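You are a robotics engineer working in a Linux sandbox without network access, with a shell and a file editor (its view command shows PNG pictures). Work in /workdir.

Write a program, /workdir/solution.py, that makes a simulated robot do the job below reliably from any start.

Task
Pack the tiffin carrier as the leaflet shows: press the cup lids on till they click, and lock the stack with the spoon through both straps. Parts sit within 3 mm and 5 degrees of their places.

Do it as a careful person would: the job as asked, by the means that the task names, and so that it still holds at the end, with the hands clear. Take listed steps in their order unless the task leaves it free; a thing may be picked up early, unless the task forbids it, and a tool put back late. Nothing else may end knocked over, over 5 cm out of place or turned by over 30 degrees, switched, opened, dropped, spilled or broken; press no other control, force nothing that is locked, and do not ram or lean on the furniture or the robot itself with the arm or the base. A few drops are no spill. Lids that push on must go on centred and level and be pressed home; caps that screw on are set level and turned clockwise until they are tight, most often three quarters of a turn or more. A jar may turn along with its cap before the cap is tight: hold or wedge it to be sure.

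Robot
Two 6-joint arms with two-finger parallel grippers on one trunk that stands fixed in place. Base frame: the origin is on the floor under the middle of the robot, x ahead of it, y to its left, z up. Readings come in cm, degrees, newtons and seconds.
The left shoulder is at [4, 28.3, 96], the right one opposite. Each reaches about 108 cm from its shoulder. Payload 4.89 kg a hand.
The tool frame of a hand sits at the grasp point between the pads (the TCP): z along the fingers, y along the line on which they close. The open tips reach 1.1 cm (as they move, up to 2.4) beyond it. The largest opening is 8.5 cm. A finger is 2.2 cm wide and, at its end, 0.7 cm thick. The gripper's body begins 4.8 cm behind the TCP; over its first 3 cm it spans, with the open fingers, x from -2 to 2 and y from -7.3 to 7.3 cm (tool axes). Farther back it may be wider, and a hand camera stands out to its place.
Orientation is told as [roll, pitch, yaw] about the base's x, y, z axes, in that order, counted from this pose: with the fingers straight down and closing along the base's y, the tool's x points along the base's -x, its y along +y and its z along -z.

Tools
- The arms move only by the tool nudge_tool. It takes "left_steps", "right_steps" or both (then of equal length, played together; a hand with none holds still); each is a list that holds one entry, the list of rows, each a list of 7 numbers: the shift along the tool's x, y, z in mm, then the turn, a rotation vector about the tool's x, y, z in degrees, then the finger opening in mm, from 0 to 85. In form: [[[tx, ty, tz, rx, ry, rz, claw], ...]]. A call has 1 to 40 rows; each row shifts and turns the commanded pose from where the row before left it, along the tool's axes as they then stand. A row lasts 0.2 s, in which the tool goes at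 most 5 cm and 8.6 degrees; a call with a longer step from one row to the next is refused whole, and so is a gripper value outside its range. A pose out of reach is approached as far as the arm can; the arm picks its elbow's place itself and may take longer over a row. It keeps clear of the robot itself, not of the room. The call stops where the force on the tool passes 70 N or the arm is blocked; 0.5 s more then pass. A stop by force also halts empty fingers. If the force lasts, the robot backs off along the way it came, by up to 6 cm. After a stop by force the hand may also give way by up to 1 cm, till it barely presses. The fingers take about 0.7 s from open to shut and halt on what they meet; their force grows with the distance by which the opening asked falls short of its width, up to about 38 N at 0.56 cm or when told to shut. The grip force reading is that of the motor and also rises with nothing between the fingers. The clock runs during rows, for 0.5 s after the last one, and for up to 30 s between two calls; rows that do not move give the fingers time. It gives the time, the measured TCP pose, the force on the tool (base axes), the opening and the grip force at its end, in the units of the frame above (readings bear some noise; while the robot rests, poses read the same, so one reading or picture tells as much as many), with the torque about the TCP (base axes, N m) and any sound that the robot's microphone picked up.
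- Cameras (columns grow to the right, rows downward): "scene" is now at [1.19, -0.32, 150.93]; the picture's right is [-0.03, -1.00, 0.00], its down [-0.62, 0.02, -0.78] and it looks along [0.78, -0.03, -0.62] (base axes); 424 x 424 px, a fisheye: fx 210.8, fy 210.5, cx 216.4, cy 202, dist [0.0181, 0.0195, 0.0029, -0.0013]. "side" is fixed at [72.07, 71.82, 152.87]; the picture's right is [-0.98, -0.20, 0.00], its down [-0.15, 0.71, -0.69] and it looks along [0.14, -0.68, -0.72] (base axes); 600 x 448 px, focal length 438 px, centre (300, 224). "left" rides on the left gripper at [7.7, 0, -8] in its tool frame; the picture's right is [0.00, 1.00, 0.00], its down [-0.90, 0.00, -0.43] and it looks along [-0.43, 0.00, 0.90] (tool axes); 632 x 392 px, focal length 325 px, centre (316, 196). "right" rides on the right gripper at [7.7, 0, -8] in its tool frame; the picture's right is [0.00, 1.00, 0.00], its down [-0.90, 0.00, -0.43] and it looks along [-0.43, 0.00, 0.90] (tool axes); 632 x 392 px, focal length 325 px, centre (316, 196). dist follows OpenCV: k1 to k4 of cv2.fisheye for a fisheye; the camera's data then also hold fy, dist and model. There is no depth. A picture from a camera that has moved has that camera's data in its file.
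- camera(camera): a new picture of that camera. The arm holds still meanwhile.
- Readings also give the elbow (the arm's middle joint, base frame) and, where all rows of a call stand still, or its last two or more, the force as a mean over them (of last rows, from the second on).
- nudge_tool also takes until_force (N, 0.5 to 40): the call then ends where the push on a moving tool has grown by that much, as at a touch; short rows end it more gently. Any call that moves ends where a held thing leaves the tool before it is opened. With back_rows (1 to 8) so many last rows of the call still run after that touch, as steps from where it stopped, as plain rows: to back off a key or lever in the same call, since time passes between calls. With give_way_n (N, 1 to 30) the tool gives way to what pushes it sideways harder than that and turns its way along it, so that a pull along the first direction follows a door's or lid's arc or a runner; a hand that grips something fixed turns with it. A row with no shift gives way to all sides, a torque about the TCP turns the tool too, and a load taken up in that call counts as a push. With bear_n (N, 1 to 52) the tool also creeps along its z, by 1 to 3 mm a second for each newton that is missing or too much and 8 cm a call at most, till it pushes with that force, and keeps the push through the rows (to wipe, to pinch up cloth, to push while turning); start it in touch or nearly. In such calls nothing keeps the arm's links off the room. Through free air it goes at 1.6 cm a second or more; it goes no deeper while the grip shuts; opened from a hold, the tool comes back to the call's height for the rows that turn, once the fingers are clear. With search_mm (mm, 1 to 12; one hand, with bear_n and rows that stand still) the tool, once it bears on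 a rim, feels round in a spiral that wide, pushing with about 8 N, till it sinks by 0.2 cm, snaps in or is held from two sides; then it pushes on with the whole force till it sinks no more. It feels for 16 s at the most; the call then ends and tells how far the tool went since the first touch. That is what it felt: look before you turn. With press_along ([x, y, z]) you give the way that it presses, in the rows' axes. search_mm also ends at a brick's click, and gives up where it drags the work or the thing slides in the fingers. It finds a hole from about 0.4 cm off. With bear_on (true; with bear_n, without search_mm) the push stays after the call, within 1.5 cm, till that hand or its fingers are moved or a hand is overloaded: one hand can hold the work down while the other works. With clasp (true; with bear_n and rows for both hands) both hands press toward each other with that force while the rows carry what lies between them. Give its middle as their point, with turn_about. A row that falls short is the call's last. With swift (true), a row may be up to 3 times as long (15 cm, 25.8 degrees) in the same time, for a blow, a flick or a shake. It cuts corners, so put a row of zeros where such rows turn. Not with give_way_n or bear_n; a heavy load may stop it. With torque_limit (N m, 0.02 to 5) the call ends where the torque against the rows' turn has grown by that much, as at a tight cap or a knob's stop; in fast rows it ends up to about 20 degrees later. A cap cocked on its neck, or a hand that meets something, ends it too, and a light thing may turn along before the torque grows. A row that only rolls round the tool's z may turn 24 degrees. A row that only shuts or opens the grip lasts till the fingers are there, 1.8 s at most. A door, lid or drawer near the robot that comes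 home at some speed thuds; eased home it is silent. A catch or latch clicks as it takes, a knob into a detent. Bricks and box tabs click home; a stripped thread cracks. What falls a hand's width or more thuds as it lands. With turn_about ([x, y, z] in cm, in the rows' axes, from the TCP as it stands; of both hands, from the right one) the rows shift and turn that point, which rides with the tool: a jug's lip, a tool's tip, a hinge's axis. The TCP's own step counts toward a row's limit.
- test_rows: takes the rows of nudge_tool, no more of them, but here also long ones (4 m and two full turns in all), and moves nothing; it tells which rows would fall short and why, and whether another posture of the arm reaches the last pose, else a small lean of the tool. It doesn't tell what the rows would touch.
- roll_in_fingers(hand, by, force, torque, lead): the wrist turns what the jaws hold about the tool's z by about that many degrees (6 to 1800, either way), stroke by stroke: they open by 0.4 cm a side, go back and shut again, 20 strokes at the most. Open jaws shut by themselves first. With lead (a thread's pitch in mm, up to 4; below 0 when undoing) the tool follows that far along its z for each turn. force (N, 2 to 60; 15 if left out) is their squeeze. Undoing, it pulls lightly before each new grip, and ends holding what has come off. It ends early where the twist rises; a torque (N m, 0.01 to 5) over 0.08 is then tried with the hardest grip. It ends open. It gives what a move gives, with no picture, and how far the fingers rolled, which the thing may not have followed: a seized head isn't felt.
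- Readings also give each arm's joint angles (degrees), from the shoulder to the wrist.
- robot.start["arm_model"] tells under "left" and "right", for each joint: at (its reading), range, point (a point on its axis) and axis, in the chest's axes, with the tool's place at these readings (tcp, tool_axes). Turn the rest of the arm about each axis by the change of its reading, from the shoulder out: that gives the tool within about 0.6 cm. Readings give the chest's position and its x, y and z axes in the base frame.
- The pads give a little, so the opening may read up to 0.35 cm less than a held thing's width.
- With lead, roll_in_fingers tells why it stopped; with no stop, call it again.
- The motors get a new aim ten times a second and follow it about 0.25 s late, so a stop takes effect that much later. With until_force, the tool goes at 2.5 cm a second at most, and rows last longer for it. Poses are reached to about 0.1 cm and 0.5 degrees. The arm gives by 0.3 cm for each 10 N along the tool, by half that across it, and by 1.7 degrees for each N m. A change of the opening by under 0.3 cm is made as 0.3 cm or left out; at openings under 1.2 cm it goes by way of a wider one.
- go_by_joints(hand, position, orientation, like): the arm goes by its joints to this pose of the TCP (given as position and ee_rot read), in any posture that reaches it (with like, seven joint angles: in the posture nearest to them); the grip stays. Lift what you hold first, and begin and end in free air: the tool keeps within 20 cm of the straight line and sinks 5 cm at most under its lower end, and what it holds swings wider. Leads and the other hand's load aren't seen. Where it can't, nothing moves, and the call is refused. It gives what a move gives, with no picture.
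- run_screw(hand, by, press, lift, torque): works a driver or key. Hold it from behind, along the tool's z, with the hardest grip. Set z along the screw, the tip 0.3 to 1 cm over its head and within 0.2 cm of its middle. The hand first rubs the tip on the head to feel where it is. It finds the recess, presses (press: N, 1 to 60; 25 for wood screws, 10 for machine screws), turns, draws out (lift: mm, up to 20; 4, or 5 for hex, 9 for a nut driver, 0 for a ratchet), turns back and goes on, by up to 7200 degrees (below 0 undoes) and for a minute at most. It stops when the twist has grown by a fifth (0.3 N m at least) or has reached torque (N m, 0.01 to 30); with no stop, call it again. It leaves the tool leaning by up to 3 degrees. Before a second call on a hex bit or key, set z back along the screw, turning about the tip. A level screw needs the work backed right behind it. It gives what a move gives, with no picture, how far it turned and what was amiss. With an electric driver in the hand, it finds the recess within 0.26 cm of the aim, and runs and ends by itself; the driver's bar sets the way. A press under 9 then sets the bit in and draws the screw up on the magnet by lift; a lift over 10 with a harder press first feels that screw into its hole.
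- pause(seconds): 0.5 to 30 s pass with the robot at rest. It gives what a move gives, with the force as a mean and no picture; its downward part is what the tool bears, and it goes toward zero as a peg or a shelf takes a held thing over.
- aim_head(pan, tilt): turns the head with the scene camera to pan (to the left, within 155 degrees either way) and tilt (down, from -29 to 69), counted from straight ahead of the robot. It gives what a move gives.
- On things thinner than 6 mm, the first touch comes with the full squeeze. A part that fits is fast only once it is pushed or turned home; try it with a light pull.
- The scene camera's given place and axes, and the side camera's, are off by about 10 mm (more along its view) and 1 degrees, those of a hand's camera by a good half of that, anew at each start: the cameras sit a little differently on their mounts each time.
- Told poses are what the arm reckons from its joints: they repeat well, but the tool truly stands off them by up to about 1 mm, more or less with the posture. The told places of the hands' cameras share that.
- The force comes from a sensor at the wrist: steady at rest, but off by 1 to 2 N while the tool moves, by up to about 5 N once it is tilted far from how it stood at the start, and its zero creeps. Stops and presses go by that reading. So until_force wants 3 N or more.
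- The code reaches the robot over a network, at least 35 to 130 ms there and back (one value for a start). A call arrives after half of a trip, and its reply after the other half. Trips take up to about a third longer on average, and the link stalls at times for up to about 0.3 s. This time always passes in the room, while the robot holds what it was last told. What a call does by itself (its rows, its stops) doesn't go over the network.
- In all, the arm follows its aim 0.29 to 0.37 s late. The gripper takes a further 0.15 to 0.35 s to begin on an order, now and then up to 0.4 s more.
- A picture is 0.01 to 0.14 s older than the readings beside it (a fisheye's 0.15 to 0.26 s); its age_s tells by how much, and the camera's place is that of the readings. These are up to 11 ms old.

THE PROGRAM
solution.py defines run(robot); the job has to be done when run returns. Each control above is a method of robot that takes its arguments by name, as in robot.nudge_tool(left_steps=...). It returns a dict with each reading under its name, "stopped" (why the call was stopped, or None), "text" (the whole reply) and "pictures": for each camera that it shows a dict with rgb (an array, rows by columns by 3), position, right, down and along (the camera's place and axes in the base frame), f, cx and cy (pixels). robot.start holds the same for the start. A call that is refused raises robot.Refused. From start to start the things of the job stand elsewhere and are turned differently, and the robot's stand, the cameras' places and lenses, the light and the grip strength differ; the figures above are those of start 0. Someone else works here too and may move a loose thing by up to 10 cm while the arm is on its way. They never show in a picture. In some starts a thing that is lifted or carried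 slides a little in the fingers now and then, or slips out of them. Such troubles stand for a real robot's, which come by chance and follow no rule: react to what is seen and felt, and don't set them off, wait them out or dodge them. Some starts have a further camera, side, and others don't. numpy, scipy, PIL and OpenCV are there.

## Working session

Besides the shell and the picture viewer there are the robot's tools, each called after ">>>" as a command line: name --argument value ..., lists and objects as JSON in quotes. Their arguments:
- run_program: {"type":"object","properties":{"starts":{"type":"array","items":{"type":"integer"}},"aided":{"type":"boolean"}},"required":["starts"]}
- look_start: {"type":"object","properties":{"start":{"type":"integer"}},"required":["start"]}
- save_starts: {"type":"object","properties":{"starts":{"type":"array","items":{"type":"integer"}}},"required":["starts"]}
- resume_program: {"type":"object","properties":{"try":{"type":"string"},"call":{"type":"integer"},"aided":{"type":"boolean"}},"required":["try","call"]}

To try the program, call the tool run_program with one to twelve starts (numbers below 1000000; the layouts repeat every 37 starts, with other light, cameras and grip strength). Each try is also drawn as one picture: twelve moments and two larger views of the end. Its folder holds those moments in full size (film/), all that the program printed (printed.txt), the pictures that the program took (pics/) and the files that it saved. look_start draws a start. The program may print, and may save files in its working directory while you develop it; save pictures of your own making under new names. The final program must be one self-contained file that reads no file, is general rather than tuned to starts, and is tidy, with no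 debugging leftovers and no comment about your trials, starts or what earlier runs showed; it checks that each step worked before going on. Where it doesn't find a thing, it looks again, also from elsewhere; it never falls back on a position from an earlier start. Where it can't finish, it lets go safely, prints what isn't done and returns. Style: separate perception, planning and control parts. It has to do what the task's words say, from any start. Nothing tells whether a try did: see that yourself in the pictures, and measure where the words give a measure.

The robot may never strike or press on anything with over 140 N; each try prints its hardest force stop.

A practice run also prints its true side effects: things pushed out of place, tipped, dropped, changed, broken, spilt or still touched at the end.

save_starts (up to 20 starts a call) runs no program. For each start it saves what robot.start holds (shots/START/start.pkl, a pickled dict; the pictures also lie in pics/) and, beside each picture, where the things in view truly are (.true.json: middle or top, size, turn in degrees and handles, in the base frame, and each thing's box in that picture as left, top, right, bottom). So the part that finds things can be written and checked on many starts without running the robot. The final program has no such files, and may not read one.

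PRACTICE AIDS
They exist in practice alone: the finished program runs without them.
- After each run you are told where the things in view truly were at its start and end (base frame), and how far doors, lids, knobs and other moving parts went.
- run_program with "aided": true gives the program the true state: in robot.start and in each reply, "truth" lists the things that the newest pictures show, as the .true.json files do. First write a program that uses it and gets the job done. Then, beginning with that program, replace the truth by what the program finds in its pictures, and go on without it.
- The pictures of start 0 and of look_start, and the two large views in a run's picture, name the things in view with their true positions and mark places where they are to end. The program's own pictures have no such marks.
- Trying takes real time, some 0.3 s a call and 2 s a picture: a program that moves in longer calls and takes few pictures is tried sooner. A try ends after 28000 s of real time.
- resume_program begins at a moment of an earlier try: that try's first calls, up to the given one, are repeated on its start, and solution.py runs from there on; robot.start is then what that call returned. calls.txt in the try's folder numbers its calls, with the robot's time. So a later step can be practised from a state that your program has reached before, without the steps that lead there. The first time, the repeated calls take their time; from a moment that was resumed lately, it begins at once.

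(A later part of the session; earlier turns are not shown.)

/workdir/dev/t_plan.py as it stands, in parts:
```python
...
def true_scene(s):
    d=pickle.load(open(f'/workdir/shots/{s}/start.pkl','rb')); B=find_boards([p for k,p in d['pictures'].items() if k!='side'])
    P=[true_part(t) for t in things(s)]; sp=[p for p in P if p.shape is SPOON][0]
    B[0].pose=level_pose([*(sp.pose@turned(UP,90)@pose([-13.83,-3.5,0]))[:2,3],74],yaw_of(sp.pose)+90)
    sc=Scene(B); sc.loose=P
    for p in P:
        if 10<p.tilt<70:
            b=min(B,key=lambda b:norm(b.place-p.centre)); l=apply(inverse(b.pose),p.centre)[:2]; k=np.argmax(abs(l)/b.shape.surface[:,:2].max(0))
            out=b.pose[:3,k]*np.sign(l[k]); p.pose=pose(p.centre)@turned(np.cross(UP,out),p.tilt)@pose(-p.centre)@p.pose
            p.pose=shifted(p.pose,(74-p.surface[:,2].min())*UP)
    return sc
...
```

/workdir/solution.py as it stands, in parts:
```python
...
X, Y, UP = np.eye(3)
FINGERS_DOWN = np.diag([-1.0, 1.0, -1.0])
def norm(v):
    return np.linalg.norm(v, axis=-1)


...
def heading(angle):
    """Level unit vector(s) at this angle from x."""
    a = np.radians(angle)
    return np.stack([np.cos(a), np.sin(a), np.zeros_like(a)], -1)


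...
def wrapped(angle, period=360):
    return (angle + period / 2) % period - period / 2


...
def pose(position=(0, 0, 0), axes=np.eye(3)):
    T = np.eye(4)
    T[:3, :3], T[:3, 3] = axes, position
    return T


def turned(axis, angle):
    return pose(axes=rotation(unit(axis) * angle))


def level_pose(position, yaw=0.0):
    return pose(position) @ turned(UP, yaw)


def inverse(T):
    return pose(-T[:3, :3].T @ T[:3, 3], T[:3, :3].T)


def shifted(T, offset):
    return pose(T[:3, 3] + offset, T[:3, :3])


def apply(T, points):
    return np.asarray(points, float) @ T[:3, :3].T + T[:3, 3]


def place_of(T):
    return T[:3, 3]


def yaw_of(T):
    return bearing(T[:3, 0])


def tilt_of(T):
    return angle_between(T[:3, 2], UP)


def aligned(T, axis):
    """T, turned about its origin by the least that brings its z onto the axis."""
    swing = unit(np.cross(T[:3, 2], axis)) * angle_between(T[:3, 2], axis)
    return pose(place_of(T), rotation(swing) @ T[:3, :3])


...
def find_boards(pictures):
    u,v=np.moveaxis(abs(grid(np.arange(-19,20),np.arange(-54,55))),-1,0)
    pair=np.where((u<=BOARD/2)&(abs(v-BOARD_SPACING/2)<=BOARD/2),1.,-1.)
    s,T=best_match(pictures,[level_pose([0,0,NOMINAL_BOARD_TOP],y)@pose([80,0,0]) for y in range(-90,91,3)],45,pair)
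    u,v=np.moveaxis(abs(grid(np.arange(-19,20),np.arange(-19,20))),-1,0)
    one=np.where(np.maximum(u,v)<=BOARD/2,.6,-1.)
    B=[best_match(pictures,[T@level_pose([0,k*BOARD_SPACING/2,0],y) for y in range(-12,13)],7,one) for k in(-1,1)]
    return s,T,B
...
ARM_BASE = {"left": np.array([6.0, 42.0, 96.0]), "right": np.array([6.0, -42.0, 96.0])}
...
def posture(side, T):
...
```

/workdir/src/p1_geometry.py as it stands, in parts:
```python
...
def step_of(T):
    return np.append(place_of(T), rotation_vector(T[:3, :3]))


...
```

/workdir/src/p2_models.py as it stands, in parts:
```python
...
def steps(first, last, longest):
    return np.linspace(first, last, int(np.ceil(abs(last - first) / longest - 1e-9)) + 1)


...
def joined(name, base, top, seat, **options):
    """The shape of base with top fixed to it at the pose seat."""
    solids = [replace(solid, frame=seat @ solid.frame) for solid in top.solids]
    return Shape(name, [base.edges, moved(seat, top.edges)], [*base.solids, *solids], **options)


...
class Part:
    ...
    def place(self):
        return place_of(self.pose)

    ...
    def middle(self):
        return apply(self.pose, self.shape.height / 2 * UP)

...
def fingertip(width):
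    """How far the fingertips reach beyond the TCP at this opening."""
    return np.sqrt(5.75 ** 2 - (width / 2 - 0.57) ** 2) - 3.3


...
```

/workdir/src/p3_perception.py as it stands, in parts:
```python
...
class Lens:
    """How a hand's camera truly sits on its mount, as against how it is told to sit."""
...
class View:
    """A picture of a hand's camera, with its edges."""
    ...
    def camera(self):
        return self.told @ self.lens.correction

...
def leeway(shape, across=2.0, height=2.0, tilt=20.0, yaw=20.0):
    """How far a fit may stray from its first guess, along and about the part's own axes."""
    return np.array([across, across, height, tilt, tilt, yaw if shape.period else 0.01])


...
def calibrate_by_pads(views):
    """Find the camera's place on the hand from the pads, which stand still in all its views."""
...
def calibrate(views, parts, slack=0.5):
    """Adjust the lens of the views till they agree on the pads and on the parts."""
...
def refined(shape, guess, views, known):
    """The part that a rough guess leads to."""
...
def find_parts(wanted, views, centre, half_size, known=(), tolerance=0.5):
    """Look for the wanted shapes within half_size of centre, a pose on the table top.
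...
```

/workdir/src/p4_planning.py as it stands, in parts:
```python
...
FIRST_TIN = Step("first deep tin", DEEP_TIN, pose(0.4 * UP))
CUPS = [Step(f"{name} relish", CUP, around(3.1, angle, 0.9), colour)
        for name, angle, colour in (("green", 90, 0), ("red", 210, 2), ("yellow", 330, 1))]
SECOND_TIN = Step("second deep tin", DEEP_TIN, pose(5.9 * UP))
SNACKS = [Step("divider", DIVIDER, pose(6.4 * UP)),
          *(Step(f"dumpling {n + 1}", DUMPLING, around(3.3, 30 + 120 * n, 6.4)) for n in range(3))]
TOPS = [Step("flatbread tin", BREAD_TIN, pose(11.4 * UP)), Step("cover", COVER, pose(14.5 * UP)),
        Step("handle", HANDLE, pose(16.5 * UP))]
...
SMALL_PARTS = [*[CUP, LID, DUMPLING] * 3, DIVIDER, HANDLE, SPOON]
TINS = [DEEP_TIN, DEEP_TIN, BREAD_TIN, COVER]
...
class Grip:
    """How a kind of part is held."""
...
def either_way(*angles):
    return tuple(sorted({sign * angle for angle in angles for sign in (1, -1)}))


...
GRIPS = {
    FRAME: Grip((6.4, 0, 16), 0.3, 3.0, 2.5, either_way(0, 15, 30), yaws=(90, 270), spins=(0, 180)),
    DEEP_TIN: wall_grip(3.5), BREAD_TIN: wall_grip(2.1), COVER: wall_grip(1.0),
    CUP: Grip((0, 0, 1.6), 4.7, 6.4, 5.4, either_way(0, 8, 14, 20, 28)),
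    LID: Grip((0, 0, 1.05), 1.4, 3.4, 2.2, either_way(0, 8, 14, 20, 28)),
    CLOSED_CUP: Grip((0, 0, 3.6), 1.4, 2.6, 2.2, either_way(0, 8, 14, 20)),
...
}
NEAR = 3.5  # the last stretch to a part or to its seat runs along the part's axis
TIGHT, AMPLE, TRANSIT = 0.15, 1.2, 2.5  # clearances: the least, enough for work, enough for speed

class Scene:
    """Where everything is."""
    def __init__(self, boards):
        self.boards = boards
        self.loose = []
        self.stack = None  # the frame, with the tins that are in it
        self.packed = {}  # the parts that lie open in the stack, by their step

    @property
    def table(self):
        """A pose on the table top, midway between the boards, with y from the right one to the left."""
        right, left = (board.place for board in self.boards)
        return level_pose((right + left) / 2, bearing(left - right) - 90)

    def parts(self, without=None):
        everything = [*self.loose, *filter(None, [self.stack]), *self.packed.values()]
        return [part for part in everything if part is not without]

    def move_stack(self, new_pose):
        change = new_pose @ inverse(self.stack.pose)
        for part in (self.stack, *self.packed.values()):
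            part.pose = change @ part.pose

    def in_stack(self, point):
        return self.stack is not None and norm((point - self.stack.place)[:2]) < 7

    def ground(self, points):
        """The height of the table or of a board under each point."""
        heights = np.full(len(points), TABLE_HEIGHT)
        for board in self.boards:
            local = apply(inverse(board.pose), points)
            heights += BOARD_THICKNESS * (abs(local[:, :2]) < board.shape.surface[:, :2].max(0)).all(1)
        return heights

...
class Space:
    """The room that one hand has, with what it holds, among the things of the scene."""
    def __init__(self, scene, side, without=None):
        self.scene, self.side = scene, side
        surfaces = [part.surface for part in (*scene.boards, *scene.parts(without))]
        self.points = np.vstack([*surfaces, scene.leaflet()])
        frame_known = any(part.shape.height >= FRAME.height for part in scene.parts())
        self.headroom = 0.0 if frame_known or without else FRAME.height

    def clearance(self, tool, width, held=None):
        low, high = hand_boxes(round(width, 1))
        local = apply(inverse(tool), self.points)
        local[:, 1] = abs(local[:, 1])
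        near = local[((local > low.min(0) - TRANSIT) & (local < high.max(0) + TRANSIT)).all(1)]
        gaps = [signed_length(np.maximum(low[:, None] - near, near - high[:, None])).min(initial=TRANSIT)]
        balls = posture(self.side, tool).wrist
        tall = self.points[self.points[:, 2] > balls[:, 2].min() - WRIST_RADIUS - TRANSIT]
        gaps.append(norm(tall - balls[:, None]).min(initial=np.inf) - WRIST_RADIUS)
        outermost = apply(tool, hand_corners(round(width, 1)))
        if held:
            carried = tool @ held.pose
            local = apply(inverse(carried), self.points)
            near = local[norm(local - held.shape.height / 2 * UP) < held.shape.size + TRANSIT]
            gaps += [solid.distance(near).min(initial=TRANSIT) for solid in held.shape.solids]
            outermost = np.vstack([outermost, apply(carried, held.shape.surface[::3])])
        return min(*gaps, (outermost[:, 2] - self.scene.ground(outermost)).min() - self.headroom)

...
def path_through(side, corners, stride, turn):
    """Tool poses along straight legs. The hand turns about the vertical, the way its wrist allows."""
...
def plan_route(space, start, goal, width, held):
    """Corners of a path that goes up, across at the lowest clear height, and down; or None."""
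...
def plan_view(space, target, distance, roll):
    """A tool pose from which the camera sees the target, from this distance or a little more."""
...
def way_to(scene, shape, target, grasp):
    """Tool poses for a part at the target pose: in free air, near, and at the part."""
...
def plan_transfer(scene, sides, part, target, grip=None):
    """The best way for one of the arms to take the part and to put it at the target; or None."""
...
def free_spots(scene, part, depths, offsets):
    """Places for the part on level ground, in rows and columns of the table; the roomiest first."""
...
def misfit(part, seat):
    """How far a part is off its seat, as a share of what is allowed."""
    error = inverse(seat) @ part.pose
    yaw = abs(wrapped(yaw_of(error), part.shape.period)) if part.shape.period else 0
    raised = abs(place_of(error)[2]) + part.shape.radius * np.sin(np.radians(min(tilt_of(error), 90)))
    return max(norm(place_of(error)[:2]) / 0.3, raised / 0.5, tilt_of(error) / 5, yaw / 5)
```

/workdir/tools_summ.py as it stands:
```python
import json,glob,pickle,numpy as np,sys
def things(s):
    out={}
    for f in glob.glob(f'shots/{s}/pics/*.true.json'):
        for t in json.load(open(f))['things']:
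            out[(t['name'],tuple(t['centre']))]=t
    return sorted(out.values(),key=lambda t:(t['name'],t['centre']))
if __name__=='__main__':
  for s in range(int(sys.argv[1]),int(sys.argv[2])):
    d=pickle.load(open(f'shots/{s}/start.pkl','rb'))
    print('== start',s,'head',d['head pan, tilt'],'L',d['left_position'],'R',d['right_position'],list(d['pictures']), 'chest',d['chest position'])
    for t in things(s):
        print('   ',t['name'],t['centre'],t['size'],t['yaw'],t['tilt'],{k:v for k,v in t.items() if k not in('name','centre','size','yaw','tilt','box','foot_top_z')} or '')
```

```bash
cd /workdir; python3 - <<'E'
s=open('src/p4_planning.py').read()
a=s.index('    CUP: Grip('); b=s.index('NEAR = 3.5')
s=s[:a]+'''    CUP: Grip((0, 0, 1.75), 4.7, 6.4, 5.2, either_way(0, 12, 16, 28)),
    LID: Grip((0, 0, 1.05), 1.4, 3.4, 2.1, either_way(0, 8, 14, 28, 40)),
    CLOSED_CUP: Grip((0, 0, 3.6), 1.4, 2.4, 2.1, either_way(0, 8, 14)),
    DIVIDER: Grip((0, 0, 2.25), 1.25, 3.2, 2.0, either_way(0, 10, 20)),
    DUMPLING: Grip((0, 0, 1.2), 3.8, 5.8, 4.4, either_way(0, 3, 12, 16, 30), squeeze=3.72),
    HANDLE: Grip((0, 0, 3.7), 1.6, 3.6, 3.0, (0,), sways=either_way(0, 12, 24), spins=(0, 180)),
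    SPOON: Grip((4.1, 0, -0.55), 1.0, 2.0, 2.0, (-22,), sways=either_way(0, 5, 10, 15, 20), yaws=(180,),
                spins=(0,)),
}
'''+s[b:]
s=s.replace("TIGHT, AMPLE, TRANSIT = 0.15,","TIGHT, AMPLE, TRANSIT = 0.03,")
open('src/p4_planning.py','w').write(s)
E
cat > src/p5_control.py <<'E'


# ======================================================================================
# Control
# ======================================================================================

class Setback(Exception):
    """Something went wrong that a fresh look and another try may put right."""


class Dropped(Setback):
    """What the hand held has left it."""


class Arm:
    """One arm with its hand and camera. Poses are in the frame in which its pictures are told."""

    def __init__(self, robot, side):
        self.robot, self.side, self.lens = robot, side, Lens()
        self.claw = WIDE_OPEN  # the opening asked for
        self.held = None  # the part between the fingers, with its pose in the tool frame
        self.way_out = []  # poses that lead back into free air
        self.bias = np.zeros(3)  # of the tool's reading against the camera's
        self.heard = ""
        self.read(robot.start)

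    def read(self, reply):
        def own(name):
            return reply[f"{self.side}_{name}"]

        axes = Rotation.from_euler("xyz", own("ee_rot"), degrees=True).as_matrix() @ FINGERS_DOWN
        self.pose, self.width = pose(own("position") - self.bias, axes), own("gripper_width")
        self.force = np.array(reply.get(f"{self.side}_mean force", own("wrist_force")))
        self.heard += str(reply.get("heard", ""))

    def look(self):
        view = View(self.robot.camera(camera=self.side)["pictures"][self.side], self.lens, self.width)
        self.bias += place_of(self.pose) - place_of(view.tool)
        self.pose = view.tool
        return view

    def send(self, rows, **options):
        """Run rows of six numbers at the present opening. Tells whether they were cut short."""
        for first in range(0, len(rows), 40):
            chunk = [[*map(float, row * [10, 10, 10, 1, 1, 1]), 10.0 * self.claw] for row in rows[first:first + 40]]
            reply = self.robot.nudge_tool(**{f"{self.side}_steps": [chunk]}, **options)
            self.read(reply)
            if self.held and ("left the tool" in (reply["stopped"] or "") or self.width < self.held_width - 0.25):
                self.held = None
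                raise Dropped("a part slipped out of the fingers")
            if reply["stopped"]:
                return True
        return False

    def rows_through(self, corners, stride, turn=8.3):
        """Rows from where the tool is, with a halt at each corner."""
        rows = []
        for leg in zip([self.pose, *corners], corners):
            poses = path_through(self.side, leg, stride, turn)
            rows += [step_of(inverse(a) @ b) for a, b in zip(poses, poses[1:])] + [np.zeros(6)]
        return rows

    def move(self, corners):
        """Go briskly through free air."""
        stopped = self.send(self.rows_through(corners, 3.0 if self.held else 4.5) + [np.zeros(6)])
        if stopped or norm(place_of(self.pose) - place_of(corners[-1])) > 1:
            raise Setback("the arm was held up on its way")

    def feel(self, corners, force, stride):
        """Go slowly, up to a touch with this force. Tells whether there was one."""
        return self.send(self.rows_through(corners, stride, 4 * stride + 1) + [np.zeros(6)], until_force=force)

    def creep(self, corners, force=6.0):
        """Go slowly where there is little room and nothing should be touched."""
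        if self.feel(corners, force, 0.5):
            raise Setback("the hand touched something")

    def wait(self, rows=3):
        self.send([np.zeros(6)] * rows)

    def set_claw(self, opening):
        if opening != self.claw:
            self.claw = opening
            self.wait(1)

    def take_hold(self, shape, grasp):
        """Close the fingers, gently if the part is soft, and check that it is between them."""
        grip = GRIPS[shape]
        if grip.squeeze:
            for opening in grip.squeeze + np.array([0.68, 0.34]):
                self.set_claw(opening)
        self.set_claw(grip.squeeze)
        self.wait(2)
        if abs(self.width - grip.width) > 0.2:
            raise Setback(f"the fingers didn't close on the {shape.name}")
        self.held, self.held_width = Part(shape, inverse(grasp)), self.width

    def let_go(self, opening):
        self.held = None
        self.set_claw(opening)
        self.wait(2)

    def withdraw(self):
        """Back out into free air the way the hand came."""
        if self.way_out:
            self.creep(self.way_out, force=9.0)
        self.way_out = []
E
cat > src/p6_job.py <<'E'


# ======================================================================================
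# The job
# ======================================================================================

class Unfinished(Exception):
    """The job can't go on."""


PARKED = {"left": pose([42, 40, 108], FINGERS_DOWN), "right": pose([42, -40, 108], FINGERS_DOWN)}
ATTEMPTS = 6
CLOSE_ENOUGH = 0.65  # share of the allowed error above which a part is put right
IN_HAND = np.array([0.4, 0.1, 0.4, 2.0, 5.0, 3.0])  # leeway of a held part, in the tool's axes
STANDING = np.array([1.0, 1.0, 0.3, 0.01, 0.01, 10.0])  # leeway of the stack


class Job:
    def __init__(self, robot):
        self.robot = robot
        self.arms = {side: Arm(robot, side) for side in ARM_BASE}
        self.ready = []  # the sides whose cameras are calibrated
        self.scene = None
        self.wanted = [FRAME, *SMALL_PARTS, *TINS]  # what should be lying about
        self.last_seen = []  # where to look first for parts that have gone

    # ---- moving about

    def travel(self, arm, goal, opening=None):
        """Take the hand through free air, with the other one out of its way."""
        for other in self.arms.values():
            if other is not arm and norm(place_of(other.pose) - place_of(PARKED[other.side])) > 2:
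                self.route(other, PARKED[other.side], WIDE_OPEN)
        self.route(arm, goal, opening)

    def route(self, arm, goal, opening):
        arm.withdraw()
        space = Space(self.scene, arm.side)
        corners = plan_route(space, arm.pose, goal, max(arm.width, opening or 0), arm.held)
        if corners is None:
            raise Setback("there is no clear way")
        if opening is not None:
            arm.claw = opening
        arm.move(corners)

    def nearest_arm(self, point):
        return self.arms[min(self.ready or ARM_BASE, key=lambda side: norm(point - ARM_BASE[side]))]

    def look_round(self, arm, target, distance, rolls):
        """Views of the target from several sides."""
        if posture(arm.side, arm.pose).roll * (rolls[-1] - rolls[0]) > 0:
            rolls = rolls[::-1]
        views = []
        for roll in rolls:
            tool = plan_view(Space(self.scene, arm.side), target, distance, roll)
            if tool is not None:
                self.travel(arm, tool, WIDE_OPEN)
                views.append(arm.look())
        if len(views) < 2:
            raise Setback("the camera can't get there")
        return views

    # ---- finding the parts

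    def locate_boards(self):
        pictures = [picture for name, picture in self.robot.start["pictures"].items() if name != "side"]
        for pan in (0, 40, -40, None):
            boards = find_boards(pictures)
            if min(board.score for board in boards) > 0.1:
                return boards
            if pan is not None:
                self.robot.aim_head(pan=pan, tilt=42)
                pictures.append(self.robot.camera(camera="scene")["pictures"]["scene"])
        raise Unfinished("the boards with the parts can't be seen")

    def survey(self):
        """Look over both boards and the gap between them, and calibrate the cameras on the way."""
        self.scene = scene = Scene(self.locate_boards())
        gap_views = []
        for board, shapes, half_size in zip(scene.boards, (SMALL_PARTS, TINS), (32, 36)):
            arm = self.arms[min(ARM_BASE, key=lambda side: norm(board.place - ARM_BASE[side]))]
            views = self.look_round(arm, board.middle, half_size + 6, range(-150, 151, 60))
            way = np.sign(posture(arm.side, arm.pose).roll)
            views += self.look_round(arm, place_of(scene.table), half_size + 6, (80 * way, -20 * way))
            gap_views += views[-2:]
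            if arm.side not in self.ready:
                calibrate_by_pads(views)
                plain = [shape for shape in shapes if shape in (CUP, HANDLE, *TINS)]
                calibrate(views, find_parts(plain, views, board.pose, half_size, tolerance=1.5))
            found = find_parts(shapes, views, board.pose, half_size, scene.loose)
            if arm.side not in self.ready:
                calibrate(views, [part for part in found if part.shape is not DUMPLING], 0.2)
                self.ready.append(arm.side)
            scene.loose += found
            for part in found:
                part.pose = fit(part, views, leeway(part.shape), scene.parts(without=part), 0.2).pose
            board.pose = level_pose(board.place, 0) @ flat(board, refined(board.shape, board.pose, views, found))
        scene.loose += find_parts([FRAME], gap_views, scene.table, 26, scene.loose)

    def missing(self):
        shapes = list(self.wanted)
        for part in self.scene.loose:
            shapes.remove(part.shape)
        return shapes

    def search(self):
        """Look for parts that are missing: where they were last, then all over the table."""
        scene = self.scene
        everywhere = [apply(scene.table, [x, y, 0]) for y in (-22, 0, 22, -42, 42) for x in (-7, 7)]
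        for attempt, spot in enumerate([*self.last_seen[::-1], *everywhere]):
            if not self.missing():
                break
            centre = level_pose([*spot[:2], TABLE_HEIGHT], yaw_of(scene.table))
            views = self.look_round(self.nearest_arm(spot), place_of(centre), 34, np.arange(-140, 141, 70) + attempt)
            for part in [part for part in scene.loose if norm((part.place - spot)[:2]) < 14]:
                if not self.follow(part, views):
                    scene.loose.remove(part)
            scene.loose += find_parts(self.missing(), views, centre, 22, scene.parts())
        self.last_seen = []
        if self.missing():
            raise Unfinished(f"the {self.missing()[0].name} can't be found")

    def follow(self, part, views, slack=0.5):
        """Refine a part's pose from the views; tells whether they bear it out."""
        seen = fit(part, views, leeway(part.shape), self.scene.parts(without=part), slack)
        believed = seen.score > 0.7 * part.shape.least_score
        if believed:
            part.pose, part.score = seen.pose, seen.score
        return believed

    def lose(self, part):
        self.scene.loose.remove(part)
        self.last_seen.append(part.place)

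    def follow_stack(self, views):
        stack = self.scene.stack
        seen = fit(stack, views, STANDING, self.scene.parts(without=stack))
        if seen.score < 0.25:
            raise Setback("the carrier isn't where it was")
        self.scene.move_stack(seen.pose)

    def follow_held(self, arm, view):
        """Measure how the part lies in the fingers."""
        held = arm.held
        pivot = inverse(held.pose) @ pose((fingertip(arm.width) - 0.5) * UP)
        view.held = fit(replace(held, pose=view.tool @ held.pose), [view], IN_HAND, slack=0.3, pivot=pivot)
        held.pose = inverse(view.tool) @ view.held.pose

    def inspect(self, arm):
        """Measure the stack and what lies open in it."""
        scene = self.scene
        top = max(part.middle[2] for part in scene.packed.values()) if scene.packed else scene.stack.middle[2]
        views = self.look_round(arm, np.append(scene.stack.place[:2], top), 26, (-115, 0, 115))
        self.follow_stack(views)
        for step, part in list(scene.packed.items()):
            if not self.follow(part, views):
                raise Unfinished(f"lost {step.name}")

    # ---- handling

    def pick(self, part, plan):
        """Take the part, with two looks at it on the way."""
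        arm, grip, scene = self.arms[plan.side], GRIPS[part.shape], self.scene
        inside = scene.in_stack(part.place)
        views = []
        for stop in (0, 1, 2):
            way = way_to(scene, part.shape, part.pose, plan.grasp)
            if stop == 0:
                self.travel(arm, way[0], grip.release + 0.3 if inside else grip.opening)
            else:
                arm.way_out = way[stop - 1::-1]
                arm.creep([way[stop]])
            if stop < 2:
                views.append(arm.look())
                if not (self.follow(part, views[-1:]) and self.follow(part, views, 0.2)):
                    self.lose(part)
                    raise Setback(f"the {part.shape.name} isn't where it was")
        arm.take_hold(part.shape, plan.grasp)
        arm.held.redness = part.redness
        scene.remove(part)
        if not inside:
            arm.way_out = arm.way_out[:1]
        arm.withdraw()

    def bring(self, arm, target):
        """Carry the held part to just over target(), a pose that is measured anew on the way."""
        def way():
            return way_to(self.scene, arm.held.shape, target(), inverse(arm.held.pose))

        inside = self.scene.in_stack(place_of(target()))
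        self.travel(arm, way()[0 if inside else 1])
        views = []
        for stop in (0, 1) if inside else (1,):
            if views:
                arm.way_out = way()[:1]
                arm.creep(way()[:2])
            views.append(arm.look())
            self.follow_held(arm, views[-1])
            if inside:
                self.follow_stack(views)
        arm.way_out = way()[1::-1]
        return way()[2]

    def lower(self, arm, goal):
        """Set the held part down; tells how far above the goal it came to rest."""
        soft = arm.held.shape is DUMPLING
        if not arm.feel([shifted(goal, NEAR * UP), shifted(goal, 0.9 * UP)], 5.0, 0.4):
            arm.feel([shifted(goal, (-0.1 if soft else -0.5) * UP)], 3.0 if soft else 4.0, 0.08)
        return place_of(arm.pose)[2] - place_of(goal)[2]

    def release(self, arm):
        """Let go and back out. Gives the part, at the pose where it was let go."""
        part = replace(arm.held, pose=arm.pose @ arm.held.pose)
        arm.let_go(GRIPS[part.shape].release)
        return part

    def plan(self, parts, target):
        """The part that is easiest to take to the target, and the plan for it."""
        for part in sorted(parts, key=lambda part: (tilt_of(part.pose) > 8, part.place[0])):
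            plan = plan_transfer(self.scene, self.ready, part, target)
            if plan:
                return part, plan
        raise Unfinished(f"there is no way to bring the {parts[0].shape.name} to its place")

    def put_aside(self, part, spots, yaw):
        for spot in spots[:8]:
            plan = plan_transfer(self.scene, self.ready, part, level_pose(spot, yaw))
            if plan:
                arm = self.arms[plan.side]
                self.pick(part, plan)
                self.lower(arm, self.bring(arm, lambda: level_pose(spot, yaw + plan.turn)))
                self.scene.loose.append(self.release(arm))
                arm.withdraw()
                return arm
        raise Unfinished(f"there is no free place for the {part.shape.name}")

    # ---- the steps

    def set_up_frame(self):
        scene = self.scene
        frame = next(part for part in scene.loose if part.shape is FRAME)
        yaw = yaw_of(scene.table) - 90
        arm = self.put_aside(frame, free_spots(scene, frame, steps(-9, 1, 1), steps(-7, 7, 1)), yaw)
        frame = scene.loose.pop()
        scene.stack = Part(FRAME, level_pose([*frame.place[:2], TABLE_HEIGHT], yaw))
        self.wanted.remove(FRAME)
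        self.inspect(arm)

    def install(self, step):
        scene = self.scene
        if step in scene.packed:
            candidates = [scene.packed[step]]
        else:
            candidates = [part for part in scene.loose if part.shape is step.shape]
        if step.shape is CUP:
            cups = sorted((part for part in scene.parts() if part.shape is CUP), key=lambda cup: cup.redness)
            candidates = [cups[step.colour]]
        part, plan = self.plan(candidates, scene.stack.pose @ step.seat)
        arm = self.arms[plan.side]
        if step not in scene.packed:
            self.wanted.remove(step.shape)
        self.pick(part, plan)
        goal = self.bring(arm, lambda: scene.stack.pose @ step.seat @ turned(UP, plan.turn))
        self.lower(arm, goal)
        scene.packed[step] = self.release(arm)
        self.inspect(arm)

    def off_seat(self, step):
        return misfit(self.scene.packed[step], self.scene.stack.pose @ step.seat)

    def pack(self, tier):
        for step in tier:
            self.install(step)

    def close_cup(self, step):
        scene = self.scene
        cup = scene.packed[step]
        lid, plan = self.plan([part for part in scene.loose if part.shape is LID], cup.pose @ LID_SEAT)
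        arm = self.arms[plan.side]
        self.wanted.remove(LID)
        self.pick(lid, plan)
        goal = self.bring(arm, lambda: aligned(cup.pose, UP) @ LID_SEAT @ turned(UP, plan.turn))
        arm.heard = ""
        self.lower(arm, goal)
        arm.feel([shifted(arm.pose, -1.2 * UP)], 17.0, 0.04)
        self.release(arm)
        cup.shape = CLOSED_CUP
        self.inspect(arm)

    def seal(self, step):
        """From now on the tin counts as a part of the stack."""
        self.scene.stack.shape = joined("stack", self.scene.stack.shape, step.shape, step.seat)
        self.scene.packed.clear()

    def do(self):
        self.survey()
        self.search()
        self.set_up_frame()
        self.pack([FIRST_TIN])
        self.seal(FIRST_TIN)
        self.pack(CUPS)
        for step in CUPS:
            self.close_cup(step)
        self.pack([SECOND_TIN])
        self.seal(SECOND_TIN)
        self.pack(SNACKS)
        for step in TOPS:
            self.pack([step])
            self.seal(step)


def run(robot):
    Job(robot).do()
E
python3 - <<'E'
s=open('/workdir/src/p6_job.py').read()
s=s.replace("            board.pose = level_pose(board.place, 0) @ flat(board, refined(board.shape, board.pose, views, found))\n","""            seen = refined(board.shape, board.pose, views, found)
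            board.pose = level_pose([*seen.place[:2], TABLE_HEIGHT], yaw_of(seen.pose))
""")
open('/workdir/src/p6_job.py','w').write(s)
s=open('/workdir/src/p4_planning.py').read()
s=s.replace('''    def move_stack(self''','''    def remove(self, part):
        self.loose = [other for other in self.loose if other is not part]
        self.packed = {step: other for step, other in self.packed.items() if other is not part}

    def move_stack(self''')
s=s.replace('''        frame_known = any(part.shape.height >= FRAME.height for part in scene.parts())
        self.headroom = 0.0 if frame_known or without else FRAME.height
''','''        self.headroom = FRAME.height if scene.frame_missing else 0.0
''')
s=s.replace('''        self.packed = {}  # the parts that lie open in the stack, by their step
''','''        self.packed = {}  # the parts that lie open in the stack, by their step
        self.frame_missing = True  # then the hands stay higher than it is
''')
s=s.replace("(outermost[:, 2] - self.scene.ground(outermost)).min() - self.headroom)","(outermost[:, 2] - np.maximum(self.scene.ground(outermost), self.floor)).min())").replace("self.headroom = FRAME.height if scene.frame_missing else 0.0","self.floor = TABLE_HEIGHT + FRAME.height * scene.frame_missing")
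open('/workdir/src/p4_planning.py','w').write(s)
s=open('/workdir/src/p6_job.py').read()
s=s.replace('''        self.last_seen = []
        if self.missing():
''','''        self.last_seen, scene.frame_missing = [], FRAME in self.missing()
        if self.missing():
''')
open('/workdir/src/p6_job.py','w').write(s)
E
sed -i 's/sc=Scene(B); sc.loose=P/sc=Scene(B); sc.loose=P; sc.frame_missing=False/' dev/t_plan.py
cat > dev/trace.py <<'E'


# ---- dev only
import time as _t, traceback as _tb, contextlib as _cl, pickle as _pk
np.set_printoptions(precision=2,suppress=True,linewidth=220)
_NAMES={'frame':'tiffin frame','stack':'tiffin frame','spoon':'locking spoon','lid':'relish cup lid','cover':'tiffin cover','divider':'tiffin divider','dumpling':'fried dumpling','deep tin':'deep tiffin tin','flatbread tin':'flatbread tin','cup':'relish cup','closed cup':'relish cup','handle':'tiffin handle'}
class _Rec:
    def __init__(s,robot):
        s._r=robot; s.start=robot.start; s.Refused=robot.Refused; s.log=[('start',{},robot.start)]; s.truth=robot.start.get('truth') or []; s.t0=_t.time()
    def __getattr__(s,n):
        f=getattr(s._r,n)
        def g(**kw):
            r=f(**kw)
            if r.get('truth') and n=='camera': s.truth=r['truth']
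            q=dict(r); q['pictures']={k:{**p,'rgb':None} for k,p in r.get('pictures',{}).items()}
            s.log.append((n,kw,q))
            if r.get('stopped') and 'until_force' not in kw or r.get('heard'): _say('   REPLY',(r.get('stopped') or '')[:90],r.get('heard',''))
            return r
        return g
def _say(*a): print(f'[{len(_R.log)-1}]',*a,flush=True)
def _true(part,truth=None):
    c=[t for t in (truth or _R.truth) if t['name']==_NAMES.get(part.shape.name)]
    if not c: return None
    t=min(c,key=lambda t:norm(np.array(t['centre'])-part.middle)); c=np.array(t['centre'],float); c[2]-=t['size'][2]/2
    if part.shape is SPOON: c[2]+=.5
    if part.shape is DIVIDER: c=c-1.35*heading(t['yaw']+90)
    return c,t['yaw'],t['tilt']
def _err(part):
    t=_true(part); s=f'{part.shape.name} s{part.score:.2f} tilt {tilt_of(part.pose):.1f}'
    if t is None or norm(part.place-t[0])>4: return s+f' at {part.place}'
    per=part.shape.period or (180 if part.shape.name=='stack' else 0)
    return s+f'/{t[2]} err {part.place-t[0]}'+(f' yaw {wrapped(yaw_of(part.pose)-t[1],per):.1f}' if per else '')
def _wrap(cls,name,before=None,after=None):
    f=getattr(cls,name,None)
    if f is None: return
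    def g(s,*a,**k):
        m=before(s,*a,**k) if before else None
        r=f(s,*a,**k)
        if after: after(s,r,m,*a,**k)
        return r
    setattr(cls,name,g)
def _state(j):
    sc=j.scene; names={id(v):k for k,v in globals().items() if isinstance(v,Shape)}
    _S.append((len(_R.log)-1,_pk.dumps([(p.shape.name,p.pose) for p in sc.parts()+list(sc.boards)]),{k:(a.lens.correction,a.lens.zoom) for k,a in j.arms.items()}))
_S=[]
def _insp(j,r,m,*a):
    sc=j.scene; t0=_true(sc.stack)
    for st,p in sc.packed.items():
        e=inverse(sc.stack.pose@st.seat)@p.pose; t=_true(p); tr=''
        if t and t0:
            F=level_pose(t0[0],yaw_of(sc.stack.pose)+wrapped(t0[1]-yaw_of(sc.stack.pose),180)); tr=f'true {apply(inverse(F@st.seat),t[0])} {t[2]}'
        _say(f'  SEAT {st.name} s{p.score:.2f} off {place_of(e)} tilt {tilt_of(e):.1f} yaw {wrapped(yaw_of(e),p.shape.period or .001):.1f} misfit {j.off_seat(st):.2f}',tr)
    _state(j)
_wrap(Job,'survey',after=lambda j,r,m:(_say('survey missing',[s.name for s in j.missing()],[round(b.score,2) for b in j.scene.boards],{k:(step_of(a.lens.correction),round(a.lens.zoom,2)) for k,a in j.arms.items()},'\n   ',' '.join(f'{p.shape.name}:{p.score:.2f}/{tilt_of(p.pose):.0f}' for p in j.scene.loose)),_state(j)))
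_wrap(Job,'pick',before=lambda j,p,plan:_say(f'PICK {p.shape.name} {p.place} {plan.side} slant {180-tilt_of(plan.grasp):.0f} merit {plan.merit:.2f} t={_t.time()-_R.t0:.0f}'))
_wrap(Job,'follow',after=lambda j,r,m,p,v,*a:_say('   follow',len(v),r,_err(p)) if p not in j.scene.packed.values() or not r else None)
_wrap(Job,'follow_stack',after=lambda j,r,m,v,*a:_say('   stack',len(v),_err(j.scene.stack)))
_wrap(Job,'follow_held',before=lambda j,arm,v:arm.held.pose.copy(),after=lambda j,r,m,arm,v:_say('   held',_err(v.held),'moved',step_of(arm.held.pose@inverse(m))))
_wrap(Job,'lower',after=lambda j,r,m,arm,goal,*a:_say(f'   lowered {r:.2f} miss {place_of(arm.pose)-place_of(goal)} F {arm.force} w {arm.width}'))
_wrap(Job,'inspect',after=_insp)
_wrap(Job,'search',before=lambda j:_say('search',[s.name for s in j.missing()]) if j.missing() else None)
_run=run
def run(robot):
    global _R
    _R=_Rec(robot)
    with open('out.txt','w') as f, _cl.redirect_stdout(f):
        try: _run(_R)
        except Exception: print(_tb.format_exc())
        _say(f'END t={_t.time()-_R.t0:.0f} cpu={_t.process_time():.0f}')
    _pk.dump((_R.log,_S),open('log2.pkl','wb'))
E
cat > build.sh <<'E'
#!/bin/bash
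cd /workdir; cat src/p[1-6]*.py > solution.py; for f in "$@"; do cat dev/$f.py >> solution.py; done; python3 -c "import ast;ast.parse(open('solution.py').read())"
E
chmod +x build.sh; sed -i 's/        self.scene.move_stack(seen.pose)/        stack.score = seen.score\n        self.scene.move_stack(seen.pose)/' src/p6_job.py; ./build.sh trace; python3 -c "exec(open('solution.py').read())"; head -5 runs/018_start4/calls.txt | cut -c1-150
```

```text
1 2.8 s nudge_tool
2 7.9 s nudge_tool
3 8.0 s camera
4 10.3 s nudge_tool
5 10.4 s camera
```

>>> run_program --starts '[6,2]' --aided true

```text
start 6: the program ran to its end; ended at 731 s after 260 calls; force stops 0; side effects: none; picture: runs/019_start6/film.png
truly, at the start (base frame, cm): tiffin frame middle [75.9, -6.5, 83.2], turned -54.0 degrees; deep tiffin tin middle [69.5, 13.8, 78.6], turned 151.0 degrees; tiffin cover middle [65.5, 41.8, 76.6], turned -159.0 degrees; flatbread tin middle [83.3, 42.0, 77.4], turned -164.0 degrees; relish cup middle [64.9, -21.5, 77.1], turned 91.0 degrees; tiffin divider middle [83.9, -41.1, 77.4], turned 1.0 degrees; fried dumpling middle [79.8, -20.8, 77.4], turned 91.0 degrees; relish cup middle [65.0, -29.3, 77.1], turned 91.0 degrees; deep tiffin tin middle [85.6, 11.8, 78.3], turned -179.0 degrees; fried dumpling middle [79.9, -27.6, 77.4], turned 131.0 degrees; tiffin handle middle [86.5, -26.2, 79.1], turned -89.0 degrees; relish cup middle [70.7, -38.1, 77.1], turned 33.0 degrees; fried dumpling middle [80.0, -34.4, 77.4], turned 171.0 degrees; locking spoon middle [92.3, -29.6, 76.7], turned -89.0 degrees; relish cup lid middle [72.6, -21.4, 76.7], turned 91.0 degrees; relish cup lid middle [72.7, -29.2, 76.7], turned 91.0 degrees
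truly, at the end (base frame, cm): tiffin frame middle [69.1, -4.7, 83.2], turned -89.0 degrees; deep tiffin tin middle [69.1, -4.7, 77.4], turned 98.0 degrees; tiffin cover middle [65.5, 41.8, 76.6], turned -159.0 degrees; flatbread tin middle [83.3, 42.0, 77.4], turned -164.0 degrees; relish cup middle [72.2, -4.7, 76.4], turned 61.0 degrees; tiffin divider middle [83.9, -41.1, 77.4], turned 1.0 degrees; fried dumpling middle [79.8, -20.8, 77.4], turned 91.0 degrees; relish cup middle [67.6, -2.1, 76.4], turned 30.0 degrees; deep tiffin tin middle [69.1, -4.7, 82.9], turned 87.0 degrees; fried dumpling middle [79.9, -27.6, 77.4], turned 131.0 degrees; tiffin handle middle [86.5, -26.2, 79.1], turned -89.0 degrees; relish cup middle [67.5, -7.4, 76.4], turned 102.0 degrees; fried dumpling middle [80.0, -34.4, 77.4], turned 171.0 degrees; locking spoon middle [92.3, -29.6, 76.7], turned -89.0 degrees; relish cup lid middle [67.5, -2.1, 78.7], turned -22.0 degrees; relish cup lid middle [67.5, -7.5, 78.7], turned 160.0 degrees

start 2: the program ran to its end; ended at 225 s after 84 calls; force stops 0; side effects: none; picture: runs/019_start2/film.png
truly, at the start (base frame, cm): tiffin frame middle [83.4, 4.6, 83.2], turned -35.0 degrees; deep tiffin tin middle [74.0, 25.7, 78.6], turned 56.0 degrees; tiffin cover middle [76.0, 44.1, 76.6], turned 105.0 degrees; flatbread tin middle [97.0, 45.5, 77.4], turned -163.0 degrees; relish cup middle [69.8, -32.1, 77.1], turned -130.0 degrees; tiffin divider middle [87.5, -46.4, 76.5], turned -138.0 degrees; fried dumpling middle [77.0, -41.2, 77.4], turned -85.0 degrees; relish cup middle [71.0, -24.3, 77.1], turned 90.0 degrees; deep tiffin tin middle [92.0, 27.5, 78.6], turned 101.0 degrees; fried dumpling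 middle [85.9, -22.8, 77.4], turned 130.0 degrees; tiffin handle middle [92.5, -21.5, 79.1], turned -90.0 degrees; relish cup middle [69.8, -41.9, 77.1], turned -97.0 degrees; fried dumpling middle [84.8, -15.8, 77.4], turned 3.0 degrees; locking spoon middle [98.3, -25.0, 76.7], turned -90.0 degrees; relish cup lid middle [78.7, -16.5, 76.7], turned 90.0 degrees; relish cup lid middle [78.7, -24.3, 76.7], turned 90.0 degrees
truly, at the end (base frame, cm): tiffin frame middle [74.9, 1.8, 83.2], turned -89.0 degrees; deep tiffin tin middle [74.9, 1.7, 77.4], turned -13.0 degrees; tiffin cover middle [76.0, 44.1, 76.6], turned 105.0 degrees; flatbread tin middle [97.0, 45.5, 77.4], turned -163.0 degrees; relish cup middle [76.9, -32.5, 77.1], turned -130.0 degrees; tiffin divider middle [87.5, -46.4, 76.5], turned -138.0 degrees; fried dumpling middle [77.0, -41.2, 77.4], turned -85.0 degrees; relish cup middle [71.0, -24.3, 77.1], turned 90.0 degrees; deep tiffin tin middle [92.0, 27.5, 78.6], turned 101.0 degrees; fried dumpling middle [85.9, -22.8, 77.4], turned 130.0 degrees; tiffin handle middle [92.5, -21.5, 79.1], turned -90.0 degrees; relish cup middle [69.8, -41.9, 77.1], turned -97.0 degrees; fried dumpling middle [84.8, -15.8, 77.4], turned 3.0 degrees; locking spoon middle [98.3, -25.0, 76.7], turned -90.0 degrees; relish cup lid middle [78.7, -16.5, 76.7], turned 90.0 degrees; relish cup lid middle [78.7, -24.3, 76.7], turned 90.0 degrees
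```

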